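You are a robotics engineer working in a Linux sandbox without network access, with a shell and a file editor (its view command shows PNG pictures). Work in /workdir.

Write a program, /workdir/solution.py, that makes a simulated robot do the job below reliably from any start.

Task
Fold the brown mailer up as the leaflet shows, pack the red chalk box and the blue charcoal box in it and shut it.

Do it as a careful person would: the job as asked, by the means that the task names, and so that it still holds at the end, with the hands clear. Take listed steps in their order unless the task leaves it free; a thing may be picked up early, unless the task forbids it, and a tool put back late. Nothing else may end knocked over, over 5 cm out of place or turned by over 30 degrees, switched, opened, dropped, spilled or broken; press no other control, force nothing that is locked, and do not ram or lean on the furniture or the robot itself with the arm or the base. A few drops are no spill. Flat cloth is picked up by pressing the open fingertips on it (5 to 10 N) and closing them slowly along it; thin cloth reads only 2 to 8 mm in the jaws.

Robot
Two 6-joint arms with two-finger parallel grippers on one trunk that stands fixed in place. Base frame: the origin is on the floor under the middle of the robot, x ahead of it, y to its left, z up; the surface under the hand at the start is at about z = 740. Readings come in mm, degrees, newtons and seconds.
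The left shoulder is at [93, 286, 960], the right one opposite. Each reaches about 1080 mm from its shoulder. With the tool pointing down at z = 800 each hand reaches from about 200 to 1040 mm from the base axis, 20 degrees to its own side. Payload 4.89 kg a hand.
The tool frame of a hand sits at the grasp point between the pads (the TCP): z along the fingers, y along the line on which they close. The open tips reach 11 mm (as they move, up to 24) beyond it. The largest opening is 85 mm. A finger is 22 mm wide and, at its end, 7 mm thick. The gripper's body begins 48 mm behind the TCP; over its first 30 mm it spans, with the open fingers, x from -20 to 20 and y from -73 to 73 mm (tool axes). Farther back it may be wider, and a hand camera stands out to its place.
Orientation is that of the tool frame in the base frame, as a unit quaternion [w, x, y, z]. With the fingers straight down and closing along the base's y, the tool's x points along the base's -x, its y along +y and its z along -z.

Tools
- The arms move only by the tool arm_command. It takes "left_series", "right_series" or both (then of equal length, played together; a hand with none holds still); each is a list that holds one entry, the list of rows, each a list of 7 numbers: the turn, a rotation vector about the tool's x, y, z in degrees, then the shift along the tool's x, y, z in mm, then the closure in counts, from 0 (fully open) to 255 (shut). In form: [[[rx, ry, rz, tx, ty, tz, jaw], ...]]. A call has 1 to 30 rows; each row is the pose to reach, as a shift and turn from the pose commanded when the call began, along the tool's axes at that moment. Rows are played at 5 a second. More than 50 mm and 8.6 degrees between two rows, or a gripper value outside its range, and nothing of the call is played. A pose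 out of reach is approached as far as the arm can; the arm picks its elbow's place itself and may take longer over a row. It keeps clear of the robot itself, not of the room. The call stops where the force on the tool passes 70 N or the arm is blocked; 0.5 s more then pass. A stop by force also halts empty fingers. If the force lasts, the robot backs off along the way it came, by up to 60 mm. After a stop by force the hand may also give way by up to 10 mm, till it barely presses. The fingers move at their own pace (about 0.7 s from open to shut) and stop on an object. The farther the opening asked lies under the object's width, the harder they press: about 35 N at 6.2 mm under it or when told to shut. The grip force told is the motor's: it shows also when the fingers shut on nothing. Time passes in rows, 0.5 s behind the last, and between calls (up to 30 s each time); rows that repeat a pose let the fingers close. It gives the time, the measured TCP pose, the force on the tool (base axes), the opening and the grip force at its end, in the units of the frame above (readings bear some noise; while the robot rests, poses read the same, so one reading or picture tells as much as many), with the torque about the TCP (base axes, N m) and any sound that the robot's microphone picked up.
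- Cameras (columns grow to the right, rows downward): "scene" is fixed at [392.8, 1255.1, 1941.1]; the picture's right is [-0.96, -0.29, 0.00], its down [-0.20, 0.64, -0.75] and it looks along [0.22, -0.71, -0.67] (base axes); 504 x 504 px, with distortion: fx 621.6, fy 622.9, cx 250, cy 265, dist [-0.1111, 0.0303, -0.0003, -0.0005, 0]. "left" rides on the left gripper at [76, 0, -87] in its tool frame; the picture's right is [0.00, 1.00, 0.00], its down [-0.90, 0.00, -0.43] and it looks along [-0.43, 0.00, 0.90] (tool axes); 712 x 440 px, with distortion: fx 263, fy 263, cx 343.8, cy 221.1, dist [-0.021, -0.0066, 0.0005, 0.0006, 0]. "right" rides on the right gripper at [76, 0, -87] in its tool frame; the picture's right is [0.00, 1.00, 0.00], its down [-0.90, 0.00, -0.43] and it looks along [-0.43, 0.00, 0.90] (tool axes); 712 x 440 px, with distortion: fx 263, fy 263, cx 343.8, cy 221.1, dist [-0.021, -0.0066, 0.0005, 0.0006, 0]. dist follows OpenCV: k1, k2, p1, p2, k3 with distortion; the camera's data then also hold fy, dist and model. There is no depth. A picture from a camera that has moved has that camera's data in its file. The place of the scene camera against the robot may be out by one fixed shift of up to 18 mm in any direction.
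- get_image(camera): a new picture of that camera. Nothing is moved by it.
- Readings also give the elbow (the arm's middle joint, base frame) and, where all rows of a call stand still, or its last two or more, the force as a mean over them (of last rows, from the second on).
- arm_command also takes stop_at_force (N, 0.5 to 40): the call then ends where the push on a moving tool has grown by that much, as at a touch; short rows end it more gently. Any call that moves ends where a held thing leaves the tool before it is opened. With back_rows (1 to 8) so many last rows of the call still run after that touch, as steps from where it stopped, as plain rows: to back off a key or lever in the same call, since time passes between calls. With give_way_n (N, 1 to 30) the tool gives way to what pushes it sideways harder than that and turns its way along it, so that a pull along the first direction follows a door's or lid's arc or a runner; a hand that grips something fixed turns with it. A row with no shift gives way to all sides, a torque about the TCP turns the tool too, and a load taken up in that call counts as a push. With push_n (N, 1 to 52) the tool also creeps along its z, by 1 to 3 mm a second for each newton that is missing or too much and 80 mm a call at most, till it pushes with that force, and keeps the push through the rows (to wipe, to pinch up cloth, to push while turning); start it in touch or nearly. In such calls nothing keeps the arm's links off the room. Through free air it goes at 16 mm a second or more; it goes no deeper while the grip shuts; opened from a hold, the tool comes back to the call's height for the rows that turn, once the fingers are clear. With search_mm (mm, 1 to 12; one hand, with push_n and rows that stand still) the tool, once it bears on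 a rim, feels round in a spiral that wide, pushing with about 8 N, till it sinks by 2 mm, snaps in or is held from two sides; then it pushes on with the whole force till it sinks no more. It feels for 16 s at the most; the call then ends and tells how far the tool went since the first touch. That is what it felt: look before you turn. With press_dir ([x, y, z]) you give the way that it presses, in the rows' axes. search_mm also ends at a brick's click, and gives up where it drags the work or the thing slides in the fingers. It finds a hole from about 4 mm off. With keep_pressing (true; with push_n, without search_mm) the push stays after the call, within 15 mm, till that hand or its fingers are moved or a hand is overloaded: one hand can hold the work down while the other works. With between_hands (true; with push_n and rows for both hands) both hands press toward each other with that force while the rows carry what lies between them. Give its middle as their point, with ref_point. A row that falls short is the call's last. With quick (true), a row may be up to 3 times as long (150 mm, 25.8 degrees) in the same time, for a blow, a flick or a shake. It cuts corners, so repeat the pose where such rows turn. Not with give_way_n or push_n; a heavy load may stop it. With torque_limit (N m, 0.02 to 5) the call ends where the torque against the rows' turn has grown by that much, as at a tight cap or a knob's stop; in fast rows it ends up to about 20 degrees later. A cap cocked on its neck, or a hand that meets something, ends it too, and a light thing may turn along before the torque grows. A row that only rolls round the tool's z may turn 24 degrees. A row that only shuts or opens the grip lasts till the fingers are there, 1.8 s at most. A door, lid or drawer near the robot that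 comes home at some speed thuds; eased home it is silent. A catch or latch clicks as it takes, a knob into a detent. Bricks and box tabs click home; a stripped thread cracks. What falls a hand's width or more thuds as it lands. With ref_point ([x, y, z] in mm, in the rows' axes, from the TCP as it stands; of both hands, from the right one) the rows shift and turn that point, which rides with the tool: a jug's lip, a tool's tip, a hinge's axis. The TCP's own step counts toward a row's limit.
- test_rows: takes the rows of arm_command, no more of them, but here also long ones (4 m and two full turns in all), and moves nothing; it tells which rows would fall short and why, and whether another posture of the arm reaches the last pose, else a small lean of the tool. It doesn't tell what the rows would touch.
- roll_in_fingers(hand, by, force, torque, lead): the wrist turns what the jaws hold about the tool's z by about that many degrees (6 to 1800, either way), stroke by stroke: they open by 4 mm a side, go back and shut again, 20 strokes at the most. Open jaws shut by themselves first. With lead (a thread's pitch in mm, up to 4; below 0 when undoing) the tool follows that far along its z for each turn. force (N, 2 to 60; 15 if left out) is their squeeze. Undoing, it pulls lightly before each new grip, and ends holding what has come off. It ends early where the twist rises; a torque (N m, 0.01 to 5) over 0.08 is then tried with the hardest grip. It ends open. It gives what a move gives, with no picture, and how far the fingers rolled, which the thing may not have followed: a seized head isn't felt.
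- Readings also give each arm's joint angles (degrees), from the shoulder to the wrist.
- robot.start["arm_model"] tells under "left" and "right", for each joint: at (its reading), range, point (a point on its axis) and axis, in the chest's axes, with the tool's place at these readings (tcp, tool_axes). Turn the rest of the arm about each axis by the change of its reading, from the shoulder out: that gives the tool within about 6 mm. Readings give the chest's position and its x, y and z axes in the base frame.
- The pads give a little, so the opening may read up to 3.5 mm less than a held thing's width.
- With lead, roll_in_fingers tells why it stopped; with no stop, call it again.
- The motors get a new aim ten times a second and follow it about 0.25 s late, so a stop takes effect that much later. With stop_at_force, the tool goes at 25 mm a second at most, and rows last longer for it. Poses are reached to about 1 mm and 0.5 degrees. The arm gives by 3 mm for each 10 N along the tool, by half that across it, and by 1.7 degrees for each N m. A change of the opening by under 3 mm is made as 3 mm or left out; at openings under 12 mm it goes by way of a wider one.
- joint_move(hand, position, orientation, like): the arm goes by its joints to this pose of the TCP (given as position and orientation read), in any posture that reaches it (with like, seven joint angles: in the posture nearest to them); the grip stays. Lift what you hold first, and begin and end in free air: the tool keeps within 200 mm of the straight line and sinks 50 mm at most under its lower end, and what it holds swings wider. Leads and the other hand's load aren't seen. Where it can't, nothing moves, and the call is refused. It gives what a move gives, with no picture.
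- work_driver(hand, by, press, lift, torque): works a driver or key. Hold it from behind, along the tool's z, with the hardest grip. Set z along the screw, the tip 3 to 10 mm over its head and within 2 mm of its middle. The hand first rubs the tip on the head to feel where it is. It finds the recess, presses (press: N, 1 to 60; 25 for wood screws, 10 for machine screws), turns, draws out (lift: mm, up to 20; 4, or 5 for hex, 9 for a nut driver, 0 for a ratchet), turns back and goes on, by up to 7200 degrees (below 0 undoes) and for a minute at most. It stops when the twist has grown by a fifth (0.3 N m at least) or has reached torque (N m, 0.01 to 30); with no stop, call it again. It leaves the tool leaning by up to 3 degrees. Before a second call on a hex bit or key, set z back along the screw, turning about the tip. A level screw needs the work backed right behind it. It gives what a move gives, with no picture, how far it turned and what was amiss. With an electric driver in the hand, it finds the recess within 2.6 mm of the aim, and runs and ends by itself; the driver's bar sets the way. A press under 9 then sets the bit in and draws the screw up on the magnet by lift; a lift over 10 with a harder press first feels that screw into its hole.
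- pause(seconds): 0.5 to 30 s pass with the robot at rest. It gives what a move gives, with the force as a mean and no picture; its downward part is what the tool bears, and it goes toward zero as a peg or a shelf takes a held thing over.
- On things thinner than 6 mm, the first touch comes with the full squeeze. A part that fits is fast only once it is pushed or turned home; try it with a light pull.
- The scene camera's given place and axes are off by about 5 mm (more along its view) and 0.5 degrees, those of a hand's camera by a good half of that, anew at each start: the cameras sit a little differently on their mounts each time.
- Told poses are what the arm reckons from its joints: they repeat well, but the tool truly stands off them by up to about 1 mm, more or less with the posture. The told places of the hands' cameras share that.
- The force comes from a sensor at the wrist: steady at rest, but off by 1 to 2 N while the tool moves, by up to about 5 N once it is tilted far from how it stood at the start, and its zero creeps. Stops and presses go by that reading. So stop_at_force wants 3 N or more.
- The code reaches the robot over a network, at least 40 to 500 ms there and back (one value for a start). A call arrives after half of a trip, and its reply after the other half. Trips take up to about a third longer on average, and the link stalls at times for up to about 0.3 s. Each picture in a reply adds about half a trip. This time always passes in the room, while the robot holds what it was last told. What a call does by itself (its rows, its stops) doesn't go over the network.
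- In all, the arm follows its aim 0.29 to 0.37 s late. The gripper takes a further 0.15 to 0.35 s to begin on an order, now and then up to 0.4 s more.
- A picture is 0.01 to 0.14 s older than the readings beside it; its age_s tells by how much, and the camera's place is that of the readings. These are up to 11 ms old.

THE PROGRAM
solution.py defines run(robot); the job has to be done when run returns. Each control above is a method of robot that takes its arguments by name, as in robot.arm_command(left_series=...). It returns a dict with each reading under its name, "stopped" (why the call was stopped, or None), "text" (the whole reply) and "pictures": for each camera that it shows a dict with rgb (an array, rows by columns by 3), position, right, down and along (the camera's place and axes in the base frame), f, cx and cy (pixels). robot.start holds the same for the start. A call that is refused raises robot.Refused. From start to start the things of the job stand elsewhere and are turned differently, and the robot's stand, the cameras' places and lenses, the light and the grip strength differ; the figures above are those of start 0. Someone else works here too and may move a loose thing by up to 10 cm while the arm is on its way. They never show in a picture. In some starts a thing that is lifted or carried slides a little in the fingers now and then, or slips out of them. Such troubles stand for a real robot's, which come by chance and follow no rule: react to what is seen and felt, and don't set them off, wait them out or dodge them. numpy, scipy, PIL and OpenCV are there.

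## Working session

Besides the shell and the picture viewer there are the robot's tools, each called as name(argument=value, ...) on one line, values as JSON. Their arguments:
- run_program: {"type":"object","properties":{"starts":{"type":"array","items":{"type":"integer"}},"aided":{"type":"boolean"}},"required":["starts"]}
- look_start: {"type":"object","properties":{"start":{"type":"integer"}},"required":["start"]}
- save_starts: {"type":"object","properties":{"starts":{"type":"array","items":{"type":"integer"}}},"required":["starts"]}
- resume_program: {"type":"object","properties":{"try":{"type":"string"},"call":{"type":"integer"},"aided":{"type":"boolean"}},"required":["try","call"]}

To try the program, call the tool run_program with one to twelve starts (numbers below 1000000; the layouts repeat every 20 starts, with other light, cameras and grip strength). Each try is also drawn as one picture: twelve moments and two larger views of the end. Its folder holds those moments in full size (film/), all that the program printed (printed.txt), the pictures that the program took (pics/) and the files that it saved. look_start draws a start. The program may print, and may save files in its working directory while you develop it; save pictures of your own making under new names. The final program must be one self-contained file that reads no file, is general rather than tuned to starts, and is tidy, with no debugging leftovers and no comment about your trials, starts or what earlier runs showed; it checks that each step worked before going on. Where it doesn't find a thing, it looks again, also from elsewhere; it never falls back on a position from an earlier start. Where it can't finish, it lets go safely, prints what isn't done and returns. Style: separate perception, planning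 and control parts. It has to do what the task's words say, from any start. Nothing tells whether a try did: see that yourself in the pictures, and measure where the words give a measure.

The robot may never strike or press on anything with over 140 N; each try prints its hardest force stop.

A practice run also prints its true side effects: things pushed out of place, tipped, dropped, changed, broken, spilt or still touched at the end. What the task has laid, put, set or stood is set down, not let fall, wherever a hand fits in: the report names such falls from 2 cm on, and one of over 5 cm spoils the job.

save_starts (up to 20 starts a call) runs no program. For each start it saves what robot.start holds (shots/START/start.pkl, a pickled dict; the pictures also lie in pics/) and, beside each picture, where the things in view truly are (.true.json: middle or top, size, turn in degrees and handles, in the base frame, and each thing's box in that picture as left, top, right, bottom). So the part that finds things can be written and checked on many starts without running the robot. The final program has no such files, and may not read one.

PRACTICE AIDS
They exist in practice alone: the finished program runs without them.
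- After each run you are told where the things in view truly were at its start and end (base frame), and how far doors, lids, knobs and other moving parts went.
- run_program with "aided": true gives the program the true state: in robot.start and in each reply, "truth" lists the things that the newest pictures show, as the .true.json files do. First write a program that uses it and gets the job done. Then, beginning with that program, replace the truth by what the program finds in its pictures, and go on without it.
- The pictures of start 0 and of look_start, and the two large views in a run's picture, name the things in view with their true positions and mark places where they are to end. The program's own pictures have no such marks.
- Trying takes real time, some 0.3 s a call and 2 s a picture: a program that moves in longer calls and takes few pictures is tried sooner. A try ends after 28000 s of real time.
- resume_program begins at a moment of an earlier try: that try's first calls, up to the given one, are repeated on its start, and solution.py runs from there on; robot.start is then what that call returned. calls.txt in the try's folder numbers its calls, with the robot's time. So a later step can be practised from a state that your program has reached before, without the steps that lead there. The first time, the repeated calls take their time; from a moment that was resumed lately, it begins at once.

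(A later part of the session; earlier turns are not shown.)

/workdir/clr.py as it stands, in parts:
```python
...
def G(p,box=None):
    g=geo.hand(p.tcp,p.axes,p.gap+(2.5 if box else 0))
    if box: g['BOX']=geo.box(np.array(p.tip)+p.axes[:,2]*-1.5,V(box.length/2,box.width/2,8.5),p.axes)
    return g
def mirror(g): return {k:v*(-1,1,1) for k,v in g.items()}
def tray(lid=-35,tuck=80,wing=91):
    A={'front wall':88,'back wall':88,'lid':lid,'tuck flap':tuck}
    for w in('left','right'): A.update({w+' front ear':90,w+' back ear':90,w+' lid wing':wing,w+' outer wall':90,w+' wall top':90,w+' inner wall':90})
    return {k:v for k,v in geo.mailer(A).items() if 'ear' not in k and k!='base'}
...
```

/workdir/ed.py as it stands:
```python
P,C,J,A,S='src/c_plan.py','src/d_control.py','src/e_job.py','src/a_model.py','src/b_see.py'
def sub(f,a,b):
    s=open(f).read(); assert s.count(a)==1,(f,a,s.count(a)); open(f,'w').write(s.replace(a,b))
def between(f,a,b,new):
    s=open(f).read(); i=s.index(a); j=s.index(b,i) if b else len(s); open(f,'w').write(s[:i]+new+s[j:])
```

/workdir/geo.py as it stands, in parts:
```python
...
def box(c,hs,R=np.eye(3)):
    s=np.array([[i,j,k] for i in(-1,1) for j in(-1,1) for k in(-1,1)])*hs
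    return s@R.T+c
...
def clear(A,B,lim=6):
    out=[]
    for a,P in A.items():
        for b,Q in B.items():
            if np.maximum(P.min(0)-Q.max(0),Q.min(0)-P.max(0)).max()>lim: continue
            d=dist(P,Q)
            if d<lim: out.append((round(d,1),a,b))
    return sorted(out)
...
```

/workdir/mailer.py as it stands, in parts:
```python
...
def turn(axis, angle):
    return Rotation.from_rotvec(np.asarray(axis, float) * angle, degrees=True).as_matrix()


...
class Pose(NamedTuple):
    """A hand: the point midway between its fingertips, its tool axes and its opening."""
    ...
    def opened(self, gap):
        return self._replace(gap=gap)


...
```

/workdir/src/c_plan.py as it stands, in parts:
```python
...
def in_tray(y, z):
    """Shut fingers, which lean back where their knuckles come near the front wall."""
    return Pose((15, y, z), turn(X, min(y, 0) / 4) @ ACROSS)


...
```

View /workdir/runs/032_start12/film.png

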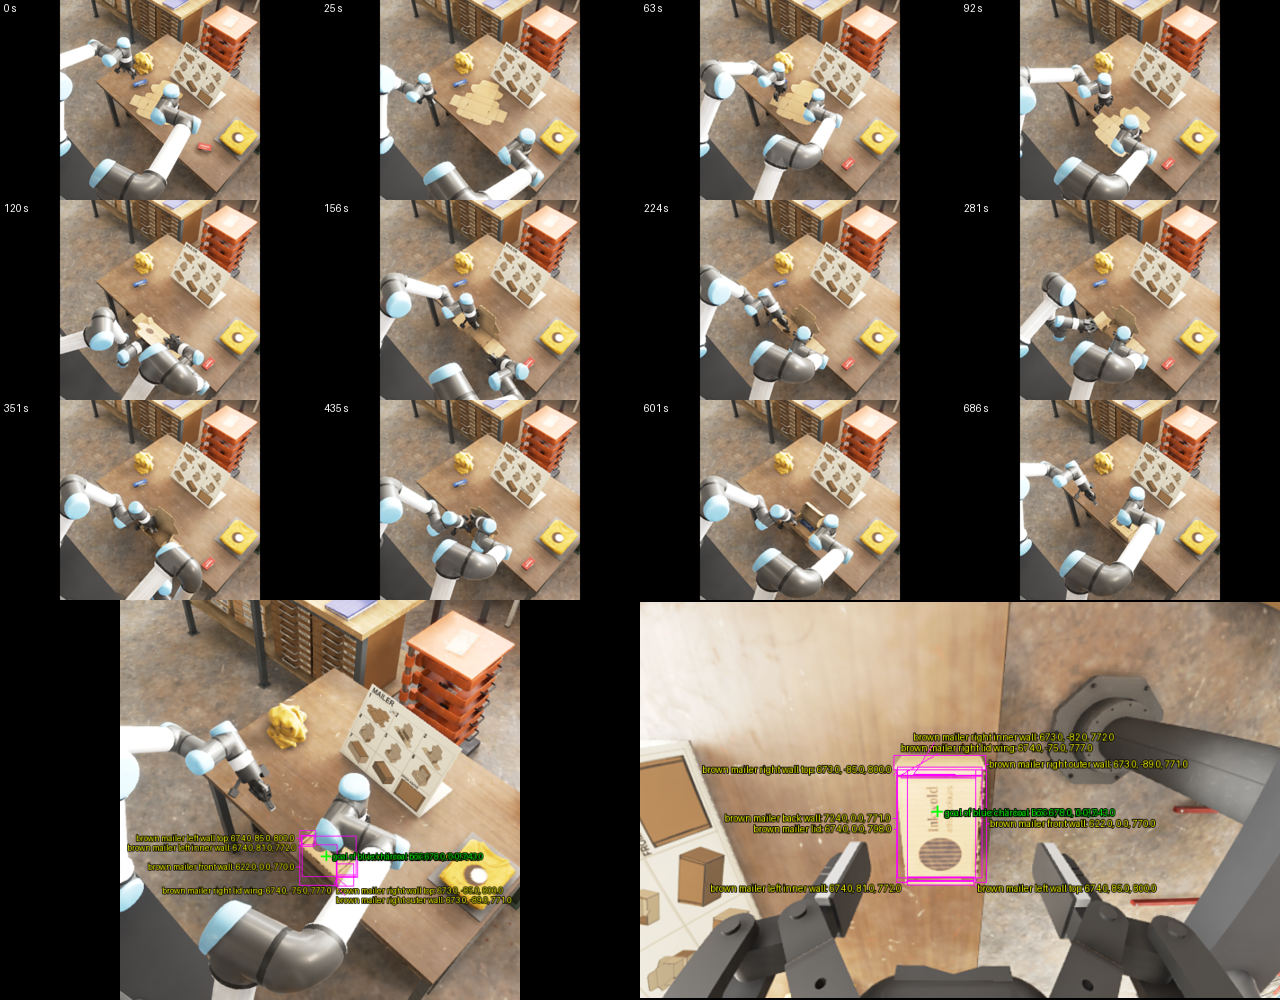

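```bash
cd /workdir; for s in 7 8 10 12; do echo start $s; grep -E '^==|spring' runs/032_start$s/log.txt | awk '{ if($1=="==") printf "| %s:%s ", $2,$NF; else printf "%s ", $2} END {print ""}'; done; cat > lg.sh <<'EOF'
#!/bin/bash
# lg.sh RUN from_step to_step
sed -n "/^== $2 /,/^== ${3:-99} /p" runs/$1/log.txt | sed 's/stopped in row/stop/; s/the force on the tool changed.*/TOUCH/; s/ g[0-9.]* / /g; s/ t[0-9.]* / /; s/  */ /g' | cut -c1-${4:-160}
EOF
chmod +x lg.sh; ./lg.sh 032_start12 7 8
```

```text
start 7
| 0:0) | 1:3) | 2:17) | 3:41) 11.43 | 4:54) 11.25 | 5:62) 0.55 1.26 1.03 0.99 2.39 | 6:93) 1.88 1.87 1.64 1.89 | 7:132) | 8:175) 1.61 1.64 | 9:191) 3.50 | 10:196) | 11:217) | 12:241) 
start 8
| 0:0) | 1:3) | 2:17) | 3:40) 11.09 | 4:53) 10.66 | 5:61) 0.77 1.32 1.15 4.11 | 6:88) 1.17 1.25 1.90 4.48 | 7:127) | 8:168) 2.39 1.94 | 9:184) 2.81 | 10:189) | 11:210) | 12:234) 
start 10
| 0:0) | 1:3) | 2:17) | 3:29) 11.57 | 4:42) 8.15 | 5:50) 1.07 1.22 1.47 1.73 | 6:77) 1.73 1.62 1.53 0.71 | 7:116) | 8:159) 1.50 1.32 | 9:175) 9.34 | 10:180) | 11:201) | 12:225) 
start 12
| 0:0) | 1:3) | 2:17) | 3:50) 11.66 | 4:63) 10.55 | 5:71) 0.55 0.88 1.34 1.19 2.48 | 6:102) 2.38 1.42 1.46 2.94 | 7:141) | 8:182) 2.60 1.45 | 9:198) 3.00 | 10:203) | 11:224) | 12:248) 
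== 7 roll the inner walls down (after call 141)
#142 roll_sides.holding l:F[ 1.1 2. -0.1] w0.0 | 
#143 roll_sides.holding l:F[ 1. 1. -0.6] w0.0 | 
#144 holding.press l:F[-5.8 4.5 29.8] w0.0 | 
#145 roll_sides.roll r:F[ 1.2 -1.2 -1.4] w49.7 | 
#146 roll_sides.roll r:F[ 0.6 -5.9 2.3] w51.1 | B=77 rbe=101 rfe=99 rin=18 rout=91 rtop=74 
#147 roll_sides.roll r:F[ 1.7 -6. 5.4] w35.7 | B=78 F=81 rbe=97 rfe=98 rin=81 rtop=67 
#148 roll_sides.roll r:F[ 2. -3.8 -7.8] w14.3 | B=79 rbe=90 rfe=89 rin=110 rout=90 rtop=64 
#149 roll.pinch_wall r:F[ 0.8 -5.6 -9.3] w9.4 | rfe=90 rin=118 rtop=61 
#150 holding.back_off l:F[ 0.9 1.5 -0.7] w0.0 | B=80 M=(0,3,5,0,0) 
#151 roll_sides.holding l:F[ 1.2 1.7 -0.6] w0.0 | 
#152 latch.holding l:F[ 1.8 3.1 -0.2] w0.0 | 
#153 latch.holding l:F[ 2. 2.7 -0.4] w0.0 | 
#154 holding.press l:F[ 2.4 3. 18.3] w0.0 | M=(0,3,2,0,1) rin=117 rtop=63 
#155 latch.clicked r:F[ 1.5 -0.1 -0.9] w13.6 | B=81 F=82 M=(0,3,1,0,0) rin=105 rtop=70 
#156 clicked.pinch_wall r:F[ 2. -3.4 -1.5] w9.1 | B=82 rin=108 rtop=72 
#157 latch.clicked r:F[ 1.1 -0.4 -1.2] w13.6 | M=(0,3,2,0,0) rbe=89 rfe=89 rin=98 rtop=81 heard: click
#158 clicked.pinch_wall r:F[-0.4 -3.3 1. ] w9.4 | B=86 F=88 lid=-2 rbe=90 rfe=90 rin=96 rtop=84 
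#159 holding.back_off l:F[ 1.3 2.7 -1.4] w0.0 | B=87 M=(-1,4,1,0,0) 
#160 latch.holding l:F[ 2. 3. -0.8] w0.0 | B=88 M=(-1,4,2,0,0) 
#161 roll_sides l:F[ 0.1 0.4 -0.8] w0.0 | 
#162 roll_sides.roll l:F[ 0.9 2.3 -0.6] w50.0 | 
#163 roll_sides.roll l:F[1.5 3.9 1.4] w50.4 | lbe=90 lfe=90 lin=8 lout=90 ltop=83 
#164 roll_sides.roll l:F[ 0. 0.9 -0.9] w32.5 | M=(0,3,2,0,0) lin=51 ltop=99 stop 12 (left hand): the held thing left the tool; the commanded pose is now the mea
#165 roll_sides.roll l:F[0.1 1.8 1.1] w34.3 | M=(0,4,2,0,0) lin=50 
#166 roll_sides.roll l:F[ 0.4 -3.4 -1.2] w18.9 | M=(-2,3,4,0,2) lbe=89 lfe=89 lin=87 lout=89 ltop=81 
#167 roll.pinch_wall l:F[-0.7 1.9 -3.7] w9.4 | M=(0,4,4,0,1) lbe=90 lfe=90 lin=110 lout=90 ltop=70 
#168 roll_sides.let_go_of_wall r:F[ 0.9 -1.1 -1. ] w31.5 | M=(1,4,6,0,0) lin=108 ltop=72 rbe=89 rfe=89 rin=97 rtop=83 
#169 roll_sides.let_go_of_wall r:F[ 0.9 -0.8 -1.6] w31.5 | 
#170 latch.holding r:F[ 2. -0.7 0.9] w0.0 | M=(1,4,6,1,1) 
#171 latch.holding r:F[ 1.7 -0.4 1.2] w0.0 | M=(1,4,6,0,1) 
#172 holding.press r:F[ 1. -2.5 19.8] w0.0 | F=89 M=(1,4,3,0,2) lbe=89 lin=99 ltop=82 heard: click
#173 holding.back_off r:F[ 3.1 -0.2 1. ] w0.0 | B=89 M=(1,4,6,0,2) lin=98 
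#174 latch.holding r:F[ 2.4 -1.1 0.6] w0.0 | lbe=90 
#175 roll_sides r:F[2.7 0. 0.6] w0.0 | 
#176 roll_sides l:F[-0.6 0.4 -0.9] w9.4 | M=(0,66,6,0,2) 
#177 roll_sides.square_tray r:F[ 0.8 -0.2 -0.5] w30.1 | M=(0,4,6,0,2) blue=(-413,150,8,70,0) red=(371,23,8,-90,0) 
#178 roll_sides.square_tray l:F[-0.7 0.1 -0.8] w14.7 | M=(0,4,1,0,0) lbe=89 lfe=89 lin=97 
#179 roll_sides.square_tray r:F[ 0.9 -0.3 -0.4] w2.8 | F=90 M=(0,1,2,0,0) 
#180 roll_sides.square_tray r:F[ 0.4 0. -0.3] w30.1 | M=(0,1,1,0,0) 
#181 square_tray.pinch_wall l:F[-0.7 0.5 -0.6] w9.4 | M=(0,1,2,0,0) lbe=90 lfe=90 lin=98 
#182 roll_sides.square_tray r:F[ 0.8 0.3 -1.1] w30.1 | lid=-1 
== 8 fold the lid's wings (after call 182)
```

```bash
cd /workdir && ./lg.sh 032_start12 5 7 130 | grep -v holding
```

```text
== 5 fold the ears in (after call 71)
#75 fold.stroke r:F[2.5 0.2 1.6] w0.0 | 
#76 fold.stroke r:F[3.5 0. 1.7] w0.0 | F=75 M=(1,4,1,2,0) rfe=154 
#77 stroke.grip r:F[3. 0. 1.7] w0.0 | rfe=155 
#78 fold.stroke r:F[2.8 0.2 1.1] w0.0 | rfe=89 
 spring 0.55
#79 fold.stroke r:F[2.7 0.1 1.6] w0.0 | 
#80 fold.stroke r:F[ 3.2 -0.3 1.1] w0.0 | F=72 rfe=153 
#81 stroke.grip r:F[ 3.4 -0.1 1.1] w0.0 | 
#82 fold.stroke r:F[2.8 0.3 1.1] w0.0 | rfe=90 
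 spring 0.88
#83 fold.stroke r:F[ 2.6 -0.2 1.1] w0.0 | 
#84 fold.stroke r:F[ 1.6 -0.9 1.6] w0.0 | rbe=138 
#85 stroke.grip r:F[ 1.7 -0.9 1.8] w0.0 | 
#86 fold.stroke r:F[3.2 0.1 1.5] w0.0 | B=79 rbe=79 
 spring 1.34
#89 fold_ears l:F[ 1.8 2.9 -1. ] w0.0 | 
#93 fold.stroke l:F[ 2.2 3.5 -1.1] w0.0 | 
#94 fold.stroke l:F[3. 4. 0.1] w0.0 | F=78 lfe=146 
#95 stroke.grip l:F[ 2.7 4.1 -0.2] w0.0 | 
#96 fold.stroke l:F[ 2.1 3.2 -0.8] w0.0 | lfe=85 
 spring 1.19
#97 fold.stroke l:F[ 1.7 3.7 -0.6] w0.0 | 
#98 fold.stroke l:F[ 0.9 6. -1.1] w0.0 | B=81 lbe=148 
#99 stroke.grip l:F[ 1. 6. -1.2] w0.0 | 
#100 fold.stroke l:F[ 1.6 3.2 -0.6] w0.0 | B=80 lbe=85 lwing=1 
 spring 2.48
== 6 fold the side walls up (after call 102)
#106 fold.stroke l:F[-0.1 2.8 -1. ] w0.0 | ltop=1 
#107 fold.stroke l:F[ 0.9 5.1 -2.1] w0.0 | lin=12 ltop=82 
#108 stroke.grip l:F[ 1. 4.9 -0.8] w0.0 | lin=11 ltop=83 
#109 fold.stroke l:F[ 1.6 3.1 -0.9] w0.0 | lin=1 ltop=45 
 spring 2.38
#115 fold.stroke l:F[ 0.1 3.1 -1.5] w0.0 | lout=1 
#116 fold.stroke l:F[ 0.9 4.3 -2.3] w0.0 | lbe=89 lfe=89 lout=88 
#117 stroke.grip l:F[ 1.2 4. -1.4] w0.0 | 
#118 fold.stroke l:F[ 1.9 2.6 -1.1] w0.0 | lbe=85 lfe=85 lout=48 
 spring 1.42
#121 raise_sides r:F[2.5 0. 0.7] w0.0 | 
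#125 fold.stroke r:F[ 3. -0.9 -0.4] w0.0 | 
#126 fold.stroke r:F[ 3.4 -2.5 -1. ] w0.0 | rin=11 rtop=86 
#127 stroke.grip r:F[ 3.3 -2.3 -0.1] w0.0 | rin=10 rtop=87 
#128 fold.stroke r:F[ 2.8 -0.4 0.5] w0.0 | rin=1 rtop=48 
 spring 1.46
#134 raise_sides r:F[ 2.3 -0.3 1.1] w0.0 | B=83 
#135 raise_sides r:F[ 2.6 -0.3 0.5] w0.0 | F=83 
#136 fold.stroke r:F[ 3. -0.9 0.2] w0.0 | M=(2,0,1,2,0) 
#137 fold.stroke r:F[ 4. -3.9 0.5] w0.0 | B=78 rbe=91 rout=90 rtop=47 
#138 stroke.grip r:F[ 4. -3.6 0.8] w0.0 | M=(2,1,1,2,0) rtop=46 
#139 fold.stroke r:F[2.7 0.1 0.5] w0.0 | rbe=79 rout=49 
 spring 2.94
== 7 roll the inner walls down (after call 141)
```

```bash
cd /workdir && ./lg.sh 032_start12 2 3 130; ./lg.sh 032_start10 9 10; ./lg.sh 032_start10 12
```

```text
== 2 bring the blank to the edge (after call 17)
#18 clear_room.pick r:F[ 0.9 -0.3 0. ] w72.4 | M=(-155,153,1,23,0) blue=(-413,212,8,70,0) red=(280,154,8,32,0) 
#19 tNone clear_room.pick | {'camera': 'right'}
#20 clear_room.pick r:F[0.6 0. 0.4] w72.4 | 
#21 pick.feel r:F[0.6 0.4 0.7] w72.4 | 
#22 clear_room.pick r:F[ 0.5 0.1 -0.4] w44.8 | red=(281,153,9,32,0) 
#23 place_blank.clear_room r:F[0.5 0.5 0.1] w44.8 | red=(371,84,27,-90,0) 
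#24 set_down.feel r:F[ 0.1 -0.2 -0.7] w44.8 | red=(371,85,9,-90,0) 
#25 set_down.grip r:F[-0.4 0. -0.2] w61.2 | red=(371,85,8,-90,0) 
#26 clear_room.set_down r:F[0.2 0. 0.3] w61.2 | 
#27 survey.move_both l:F[-0.2 0.1 0. ] w84.7 r:F[ 0.3 -0.4 -0.6] w85.0 | 
#28 tNone clear_room.survey | {'camera': 'right'}
#29 tNone clear_room.survey | {'camera': 'left'}
#30 slide_blank.move_both l:F[0. 0.4 0.1] w84.7 r:F[ 0.2 0.6 -0.1] w85.0 | 
#31 tNone slide_blank.blank_is_at | {'camera': 'right'}
#32 tNone slide_blank.blank_is_at | {'camera': 'left'}
#33 slide_blank.move_both l:F[0.3 0.5 0.5] w84.7 r:F[ 0.5 0.5 -0.2] w85.0 | 
#34 slide_blank.feel_both l:F[0.2 0.1 0. ] w84.7 r:F[ 0.5 0.4 -0.2] w85.0 | stop 5 (right hand): TOUCH
#35 slide_blank.move_both l:F[ 0.3 0.1 -0.4] w84.7 r:F[ 0.2 0.8 -0.4] w85.0 | 
#36 survey.move_both l:F[-0.5 -0.2 -0.4] w84.7 r:F[ 0.4 -0.4 -0.7] w85.0 | 
#37 tNone place_blank.survey | {'camera': 'right'}
#38 tNone place_blank.survey | {'camera': 'left'}
#39 slide_blank.move_both l:F[0.2 0.3 0.1] w84.7 r:F[ 0.4 0. -0.4] w85.0 | 
#40 tNone slide_blank.blank_is_at | {'camera': 'right'}
#41 tNone slide_blank.blank_is_at | {'camera': 'left'}
#42 slide_blank.move_both l:F[ 0.2 -0.2 0.5] w84.7 r:F[ 0.2 0.1 -0.4] w85.0 | 
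#43 slide_blank.feel_both l:F[0.2 0.6 0. ] w84.7 r:F[ 1.2 0.1 -0.4] w85.0 | 
#44 slide_blank.move_both l:F[ 0.3 0.6 -0.2] w85.0 r:F[-0.1 -0.1 -0.2] w85.0 | M=(-154,154,2,23,0) 
#45 slide_blank.move_both l:F[1.1 0.8 0. ] w85.0 r:F[ 0.8 -0.2 -0.4] w85.0 | M=(1,38,2,1,0) 
#46 slide_blank.move_both l:F[0.9 1.4 0.6] w85.0 r:F[ 0.2 -0.9 0.1] w85.0 | M=(0,3,2,1,0) rfe=-1 
#47 slide_blank.move_both l:F[-0.1 0.3 0.4] w84.7 r:F[ 0.6 0.8 -0.2] w85.0 | 
#48 slide_blank.move_both l:F[ 0.3 0. -0.5] w84.7 r:F[ 0.6 0.4 -0.4] w85.0 | 
#49 tNone place_blank.blank_is_at | {'camera': 'right'}
#50 tNone place_blank.blank_is_at | {'camera': 'left'}
== 3 fold the back wall up (after call 50)
== 9 fold the tuck flap (after call 175)
#176 fold_tuck_flap.gripped l:F[0. 0.2 0.2] w50.0 | lid=-1 
#177 fold_tuck_flap.gripped l:F[ 0.2 0. -0.8] w3.0 | lid=0 
#178 fold_tuck_flap.stroke l:F[1.9 3.8 8.2] w3.0 | B=88 lid=-64 rbe=89 tuck=139 
#179 stroke.grip l:F[1.6 3.6 7.7] w3.0 | M=(-1,0,2,0,0) lid=-65 
#180 fold_tuck_flap.stroke l:F[-0.3 0. -0.6] w0.0 | B=91 M=(-1,1,2,0,0) lid=-36 rbe=90 
 spring 9.34
== 10 pack the blue charcoal box (after call 180)
== 12 shut the lid (after call 225)
#226 shut_lid.square_tray r:F[ 0.3 -0.4 0. ] w30.0 | 
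#227 shut_lid.square_tray l:F[-0.1 1.3 1.4] w14.4 | M=(0,0,1,0,0) blue=(-1,31,11,1,0) lbe=89 lfe=89 lin=95 ltop=85 red=(15,-11,11,-179,0) 
#228 shut_lid.square_tray r:F[-0.3 0. 0.2] w3.0 | F=90 M=(0,0,2,0,0) blue=(-1,30,12,0,0) red=(15,-12,12,-180,0) 
#229 shut_lid.square_tray r:F[ 0.3 -0.7 0.6] w30.0 | M=(0,0,1,0,0) blue=(-1,30,11,0,0) red=(15,-12,11,-179,0) 
#230 square_tray.pinch_wall l:F[-0.1 1.4 1.1] w9.6 | M=(0,0,2,0,0) blue=(-1,30,12,0,0) lbe=90 red=(15,-12,12,-180,0) 
#231 shut_lid.square_tray r:F[-0.9 -0.5 -0.1] w30.0 | lfe=90 
#232 shut_lid.let_go_of_wall l:F[0.1 1. 1.5] w31.4 | M=(0,0,1,0,0) blue=(-1,30,11,0,0) lbe=89 lfe=89 lin=94 red=(15,-12,11,-180,0) 
#233 shut_lid.let_go_of_wall l:F[-0.5 1.5 1.2] w31.4 | 
#234 shut_lid l:F[1.4 0.9 2.3] w0.0 | lid=-35 
#235 shut_lid.holding l:F[1.9 2.5 3.2] w0.0 | 
#236 shut_lid.holding l:F[1.8 2. 3.7] w0.0 | 
#237 holding.press l:F[-2.4 3.5 21.6] w0.0 | lbe=90 lfe=90 
#238 shut_lid.tuck_lid_in r:F[-0.3 -1.1 0. ] w84.4 | 
#239 shut_lid.tuck_lid_in r:F[1.3 0. 3. ] w84.7 | lid=40 
#240 shut_lid.tuck_lid_in r:F[-0.9 2.2 4.7] w37.4 | B=91 lid=55 tuck=111 
#241 shut_lid.tuck_lid_in r:F[ 2.2 -0.4 2.8] w48.8 | F=89 lid=86 tuck=93 
#242 tuck_lid_in.press r:F[ 1.3 -1.9 11.8] w50.0 | lid=91 tuck=88 
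#243 tuck_lid_in.back_off r:F[-0.2 -0.4 0.1] w48.5 | tuck=89 
#244 tuck_lid_in.grip r:F[-0.2 -0.5 0. ] w48.5 | lid=90 red=(15,-11,11,-180,0) 
#245 shut_lid.tuck_lid_in r:F[-0.1 -0.5 -0.4] w48.5 | tuck=90 
#246 holding.back_off l:F[2.3 2. 3.7] w0.0 | lbe=89 lfe=89 
#247 shut_lid.holding l:F[1.1 0.9 2.2] w0.0 | 
#248 shut_lid r:F[-1.1 -0.1 -0.6] w85.1 | rbe=90 
#249 tNone shut_lid | {'camera': 'right'}
END B=91 F=89 M=(0,0,1,0,0) blue=(-1,30,11,0,0) lbe=89 lfe=89 lid=90 lin=94 lout=90 ltop=85 lwing=95 rbe=90 red=(15,-11,11,-180,0) rfe=89 rin=96 rout=90 rtop=84
```

```bash
cd /workdir && grep -E '^#(33|34|43) ' runs/032_start12/log.txt | cut -c1-400; sed -n '33,34p;42,43p' runs/032_start12/calls.txt | cut -c1-250; cat evalsee.py; python evalsee.py '032*' 2>&1 | cut -c1-150 | tail -70
```

```text
#33 t63.2 slide_blank.move_both l:F[0.3 0.5 0.5] w84.7 g0.0 r:F[ 0.5  0.5 -0.2] w85.0 g0.0 |  
#34 t65.2 slide_blank.feel_both l:F[0.2 0.1 0. ] w84.7 g0.2 r:F[ 0.5  0.4 -0.2] w85.0 g0.3 |  stopped in row 5 (right hand): the force on the tool changed by as much as was asked; the commanded pose now l
#43 t77.1 slide_blank.feel_both l:F[0.2 0.6 0. ] w84.7 g0.0 r:F[ 1.2  0.1 -0.4] w85.0 g0.0 |  
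33 63.2 s arm_command
34 65.2 s arm_command
42 75.4 s arm_command
43 77.1 s arm_command
import sys,time,numpy as np,mailer as M,data
np.set_printoptions(precision=1,suppress=True)
L=list(data.pics(sys.argv[1])); i=0
def err(f,x,per=360): return None if f is None else np.r_[f.origin[:2]-x['centre'][:2],M.wrap(f.yaw-x['yaw'],per)]
while i<len(L):
    p=L[i]; T=p['truth']; tag=p['tag'].split('.')[-1]
    if tag in('survey','slide_blank'):
        P=[M.Picture(q['data']) for q in L[i:i+2]]; i+=2; m=T['brown mailer']; t=time.time()
        if tag=='survey':
            f=M.locate_blank(P,p['table']); print(p['file'],'blank',err(f,m),f and round(M.outline_match(P,f),2),*[f"{b.name[:4]} {err(M.locate_box(P,b,p['table']),T[b.name],180)}" for b in(M.BLUE,M.RED)],round(time.time()-t,1))
        else:
            f0=M.Frame(M.vec(*m['centre'][:2],p['table'])+(5,-4,0),m['yaw']+1); f=M.refined_blank(P,f0); g=M.refined_blank(P,f0.shifted(40,30,0))
            print(p['file'],'  hover',err(f,m),f and round(M.outline_match(P,f),2),'moved:',err(g,m))
    else:
        i+=1; P=M.Picture(p['data'])
        if 'shut' in p['step']: continue
        for b in(M.BLUE,M.RED):
            z=p['table']+(3 if T[b.name]['centre'][2]>750 else 0)
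            fits=sorted([M.fit_box(P,b,q,z) for q in M.colour_patches(P,b)],key=lambda f:f[0])
            if fits and np.linalg.norm(np.array(T[b.name]['centre'][:2])-P.position[:2])<230: print(p['file'],'   ',tag,b.name[:4],[(round(float(a),1),err(f,T[b.name],180)) for a,f in fits[:2]])
032_start10/pics/002_right.png blank [-3.8 -1.5  0.2] 0.83 blue [-4.9 -0.6  1.3] red  [-3.1 -2.7  0.8] 1.2
032_start10/pics/025_left.png     blank_is_at blue [(inf, None), (inf, None)]
032_start10/pics/038_left.png     blank_is_at blue [(inf, None), (inf, None)]
032_start10/pics/223_left.png     pick blue [(0.6, array([1.8, 6.1, 0.5])), (0.6, array([1.8, 6.1, 0.3]))]
032_start10/pics/234_left.png     is_in_tray blue [(1.2, array([ 0.1,  3.8, -0.3])), (1.2, array([ 0.1,  3.4, -0.4]))]
032_start10/pics/244_left.png     is_in_tray blue [(1.1, array([ 0.4,  3.8, -0.9])), (1.2, array([ 0.5,  4.1, -0.9]))]
032_start10/pics/253_right.png     pick red  [(0.7, array([-0.7, -0.6,  0.2])), (0.7, array([-0.6, -0.6,  0.1]))]
032_start10/pics/263_right.png     is_in_tray blue [(1.1, array([1.2, 1.5, 0.6])), (1.2, array([1.1, 1.7, 0.5]))]
032_start10/pics/263_right.png     is_in_tray red  [(1.2, array([ 1.1,  0.1, -0.3])), (1.3, array([ 1.8, -0.4,  0.9]))]
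032_start10/pics/270_right.png     is_in_tray blue [(1.2, array([ 1.3,  1.3, -0.4])), (1.2, array([ 1.3,  1.3, -0.4]))]
032_start10/pics/270_right.png     is_in_tray red  [(1.2, array([ 1.7, -0.6, -0.4])), (1.2, array([ 1.7, -0.7, -0.4]))]
032_start12/pics/002_right.png blank [ 2.1 -1.  -0.6] 0.65 blue [ 2.3 -1.7  0.1] red  [ 1.1  1.2 -1.1] 1.1
032_start12/pics/025_right.png     pick red  [(0.8, array([-1.3, -0.5,  0.2])), (0.8, array([-1.2, -0.4,  0. ]))]
032_start12/pics/037_right.png blank [ 1.9 -0.5 -0.6] 0.66 blue [ 1.4 -1.6  0.4] red  [-0.2  3.5  0.3] 1.0
032_start12/pics/041_left.png     blank_is_at blue [(0.8, array([-0.9, -1.3, -0.4])), (0.8, array([-0.9, -1.3, -0.4]))]
032_start12/pics/048_right.png blank [ 2.3 -1.1 -0.6] 0.64 blue [ 1.8 -2.   0.3] red  [ 0.4  2.9 -0.3] 1.0
032_start12/pics/052_left.png     blank_is_at blue [(0.8, array([-0.8, -1.2, -0.3])), (0.8, array([-0.8, -1.2, -0.3]))]
032_start12/pics/248_left.png     pick blue [(0.6, array([-0.1, -3.3, -0.2])), (0.6, array([-0.1, -3.3, -0.2]))]
032_start12/pics/259_left.png     is_in_tray blue [(1.2, array([-2.7, -3.6, -0.4])), (1.2, array([-2.7, -3.6, -0.4]))]
032_start12/pics/269_left.png     is_in_tray blue [(1.3, array([-2.2, -2.8, -1.4])), (1.3, array([-2.2, -2.8, -1.4]))]
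032_start12/pics/277_right.png     pick red  [(0.9, array([0.6, 2.1, 0.1])), (0.9, array([1. , 2. , 0.1]))]
032_start12/pics/288_right.png     is_in_tray blue [(1.7, array([-1.6,  3.8, -0.1])), (1.7, array([-1.6,  3.8, -0.1]))]
032_start12/pics/288_right.png     is_in_tray red  [(1.5, array([-0.9,  2.5, -0.9])), (1.7, array([-0.7,  2.9, -1.1]))]
032_start12/pics/294_right.png     is_in_tray blue [(1.7, array([-0.8,  4.1,  0.6])), (1.7, array([-0.9,  4.1,  0.5]))]
032_start12/pics/294_right.png     is_in_tray red  [(1.5, array([-0.7,  3.3, -0.5])), (1.7, array([-0.3,  3.9, -0.8]))]
032_start7/pics/002_right.png blank [-4.1 -4.3 -0. ] 0.79 blue [-5.5 -6.5  1.4] red  [-6.1 -2.3  0.8] 1.1
032_start7/pics/025_right.png     pick red  [(0.7, array([-0.7, -4.9,  0.1])), (0.7, array([-0.6, -4.7, -0. ]))]
032_start7/pics/037_right.png blank [-4.2 -4.4 -0. ] 0.78 blue [-5.7 -7.3  1.2] red  [-5.5 -3.9  0.8] 1.1
032_start7/pics/041_left.png     blank_is_at blue [(inf, None), (inf, None)]
032_start7/pics/051_right.png     blank_is_at red  [(inf, None), (inf, None)]
032_start7/pics/239_left.png     pick blue [(0.9, array([-4.7, -0.8,  0.7])), (0.9, array([-4.7, -0.8,  0.7]))]
032_start7/pics/250_left.png     is_in_tray blue [(1.5, array([-2.6,  0.9,  0.4])), (1.5, array([-2.6,  0.9,  0.4]))]
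032_start7/pics/260_left.png     is_in_tray blue [(1.4, array([-2.9,  1.5, -0.5])), (1.4, array([-2.9,  1.5, -0.5]))]
032_start7/pics/269_right.png     pick red  [(0.8, array([-3.3, -1.4, -0.1])), (0.8, array([-3.2, -1.5, -0.2]))]
032_start7/pics/279_right.png     is_in_tray blue [(1.2, array([ 1.6, -4.4,  0.1])), (1.2, array([ 1.6, -4.4,  0.1]))]
032_start7/pics/279_right.png     is_in_tray red  [(1.4, array([ 1.8, -4.5,  0.1])), (1.5, array([ 2.3, -4.1,  0. ]))]
032_start7/pics/286_right.png     is_in_tray blue [(1.3, array([ 1. , -3.9, -0.1])), (1.3, array([ 1. , -3.9, -0.1]))]
032_start7/pics/286_right.png     is_in_tray red  [(1.3, array([ 1.2, -4.1,  0.4])), (1.3, array([ 1.3, -4. , -0.2]))]
032_start8/pics/002_right.png blank [-0.1 -0.  -0.1] 0.87 blue [-0.2 -1.4 -0.4] red  [-0.6 -0.9  1.7] 1.1
032_start8/pics/025_right.png     pick red  [(0.8, array([-0.5, -1.6,  0.1])), (0.8, array([-0.6, -1.5,  0.2]))]
032_start8/pics/037_right.png blank [-0.4 -0.1 -0.1] 0.86 blue [-0.1 -1.4 -0.9] red  [-1.2 -1.5  1.1] 1.1
032_start8/pics/042_left.png     blank_is_at blue [(1.1, array([-1.3, -0.6,  0.1])), (1.4, array([-1.3, -0.5,  0.2]))]
032_start8/pics/052_left.png     blank_is_at blue [(inf, None), (inf, None)]
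032_start8/pics/233_left.png     pick blue [(0.8, array([-1.9, -1. , -0.2])), (0.8, array([-1.9, -1. , -0.2]))]
032_start8/pics/244_left.png     is_in_tray blue [(1.4, array([-2.4, -2.4, -0.8])), (1.4, array([-2.4, -2.4, -0.8]))]
032_start8/pics/254_left.png     is_in_tray blue [(1.4, array([-1.6, -1.5, -0.6])), (1.4, array([-1.6, -1.4, -0.6]))]
032_start8/pics/262_right.png     pick red  [(0.8, array([-0.9, -1.7,  0.3])), (0.9, array([-0.7, -1.8,  0.2]))]
032_start8/pics/273_right.png     is_in_tray blue [(1.4, array([0.6, 1.2, 0.7])), (1.4, array([0.6, 1.2, 0.7]))]
032_start8/pics/273_right.png     is_in_tray red  [(1.4, array([1.2, 0.7, 1. ])), (1.5, array([2. , 1.1, 0.4]))]
032_start8/pics/279_right.png     is_in_tray blue [(1.3, array([1.1, 0.6, 0.7])), (1.3, array([1.1, 0.6, 0.7]))]
032_start8/pics/279_right.png     is_in_tray red  [(1.4, array([ 1.6,  0.4, -0.4])), (1.4, array([ 1.6,  0.4, -0.4]))]
```

```bash
cd /workdir && python - <<'EOF'
from clr import *
for tip,lean in (((84.6,-14,42),40),((84.6,-18,44),36),((84.6,-16,44),45)):
    H=M.Pose(tip,M.turn(M.X,lean)@M.UPRIGHT,9.6); print('==',tip,lean)
    print(' self',[(float(a),b,c) for a,b,c in geo.clear(G(H),tray(),8) if 'right' not in c][:3],[(float(a),b,c) for a,b,c in geo.clear(G(H.opened(32)),tray(),8)][:4])
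    Hh=mirror(G(H))
    for box,x,y,zs in((M.BLUE,0,0,(14,88)),(M.RED,10,-11,(21,88)),(M.RED,15,-11,(21,88))):
        c=min([geo.clear(G(M.Pose((x,y,z),M.ACROSS,box.width-3.5),box),Hh,30)[:1] or [(99,)] for z in np.linspace(*zs,12)]); print(' ',box.name,x,c)
    for x in(0,5,10): print('  push',x,min([geo.clear(G(M.in_tray(y,z)._replace(tip=(x,y,z))),Hh,30)[:1] or [(99,)] for y,z in((-26,60),(-26,40),(-26,16),(-10,14),(8,14))]))
EOF
```

```text
== (84.6, -14, 42) 40
 self [(1.5, 'spring+', 'front wall'), (4.9, 'knuckle+', 'front wall'), (6.5, 'spring-', 'front wall')] [(0.8, 'spring+', 'front wall'), (4.9, 'knuckle+', 'front wall'), (6.9, 'pad+', 'front wall')]
  blue charcoal box 0 [(np.float64(5.9), 'coupler+', 'coupler+')]
  red chalk box 10 [(np.float64(12.3), 'BOX', 'coupler+')]
  red chalk box 15 [(np.float64(15.8), 'BOX', 'coupler+')]
  push 0 [(np.float64(5.9), 'coupler+', 'coupler+')]
  push 5 [(np.float64(10.9), 'coupler+', 'coupler+')]
  push 10 [(np.float64(15.9), 'coupler+', 'coupler+')]
== (84.6, -18, 44) 36
 self [(6.6, 'spring+', 'front wall'), (7.3, 'knuckle+', 'front wall'), (7.5, 'pad+', 'front wall')] [(5.8, 'spring+', 'front wall'), (7.3, 'knuckle+', 'front wall'), (7.5, 'pad+', 'front wall')]
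  blue charcoal box 0 [(np.float64(5.9), 'coupler+', 'coupler+')]
  red chalk box 10 [(np.float64(12.5), 'BOX', 'coupler+')]
  red chalk box 15 [(np.float64(16.3), 'BOX', 'coupler+')]
  push 0 [(np.float64(5.9), 'coupler+', 'coupler+')]
  push 5 [(np.float64(10.9), 'coupler+', 'coupler+')]
  push 10 [(np.float64(15.9), 'coupler+', 'coupler+')]
== (84.6, -16, 44) 45
 self [(1.8, 'knuckle+', 'front wall'), (2.0, 'spring+', 'front wall'), (3.6, 'pad+', 'front wall')] [(1.2, 'spring+', 'front wall'), (1.8, 'knuckle+', 'front wall'), (3.6, 'pad+', 'front wall'), (7.1, 'back+', 'front wall')]
  blue charcoal box 0 [(np.float64(7.0), 'coupler+', 'coupler+')]
  red chalk box 10 [(np.float64(15.9), 'coupler+', 'coupler+')]
  red chalk box 15 [(np.float64(20.5), 'BOX', 'coupler+')]
  push 0 [(np.float64(5.9), 'coupler+', 'coupler+')]
  push 5 [(np.float64(10.9), 'coupler+', 'coupler+')]
  push 10 [(np.float64(15.9), 'coupler+', 'coupler+')]
```

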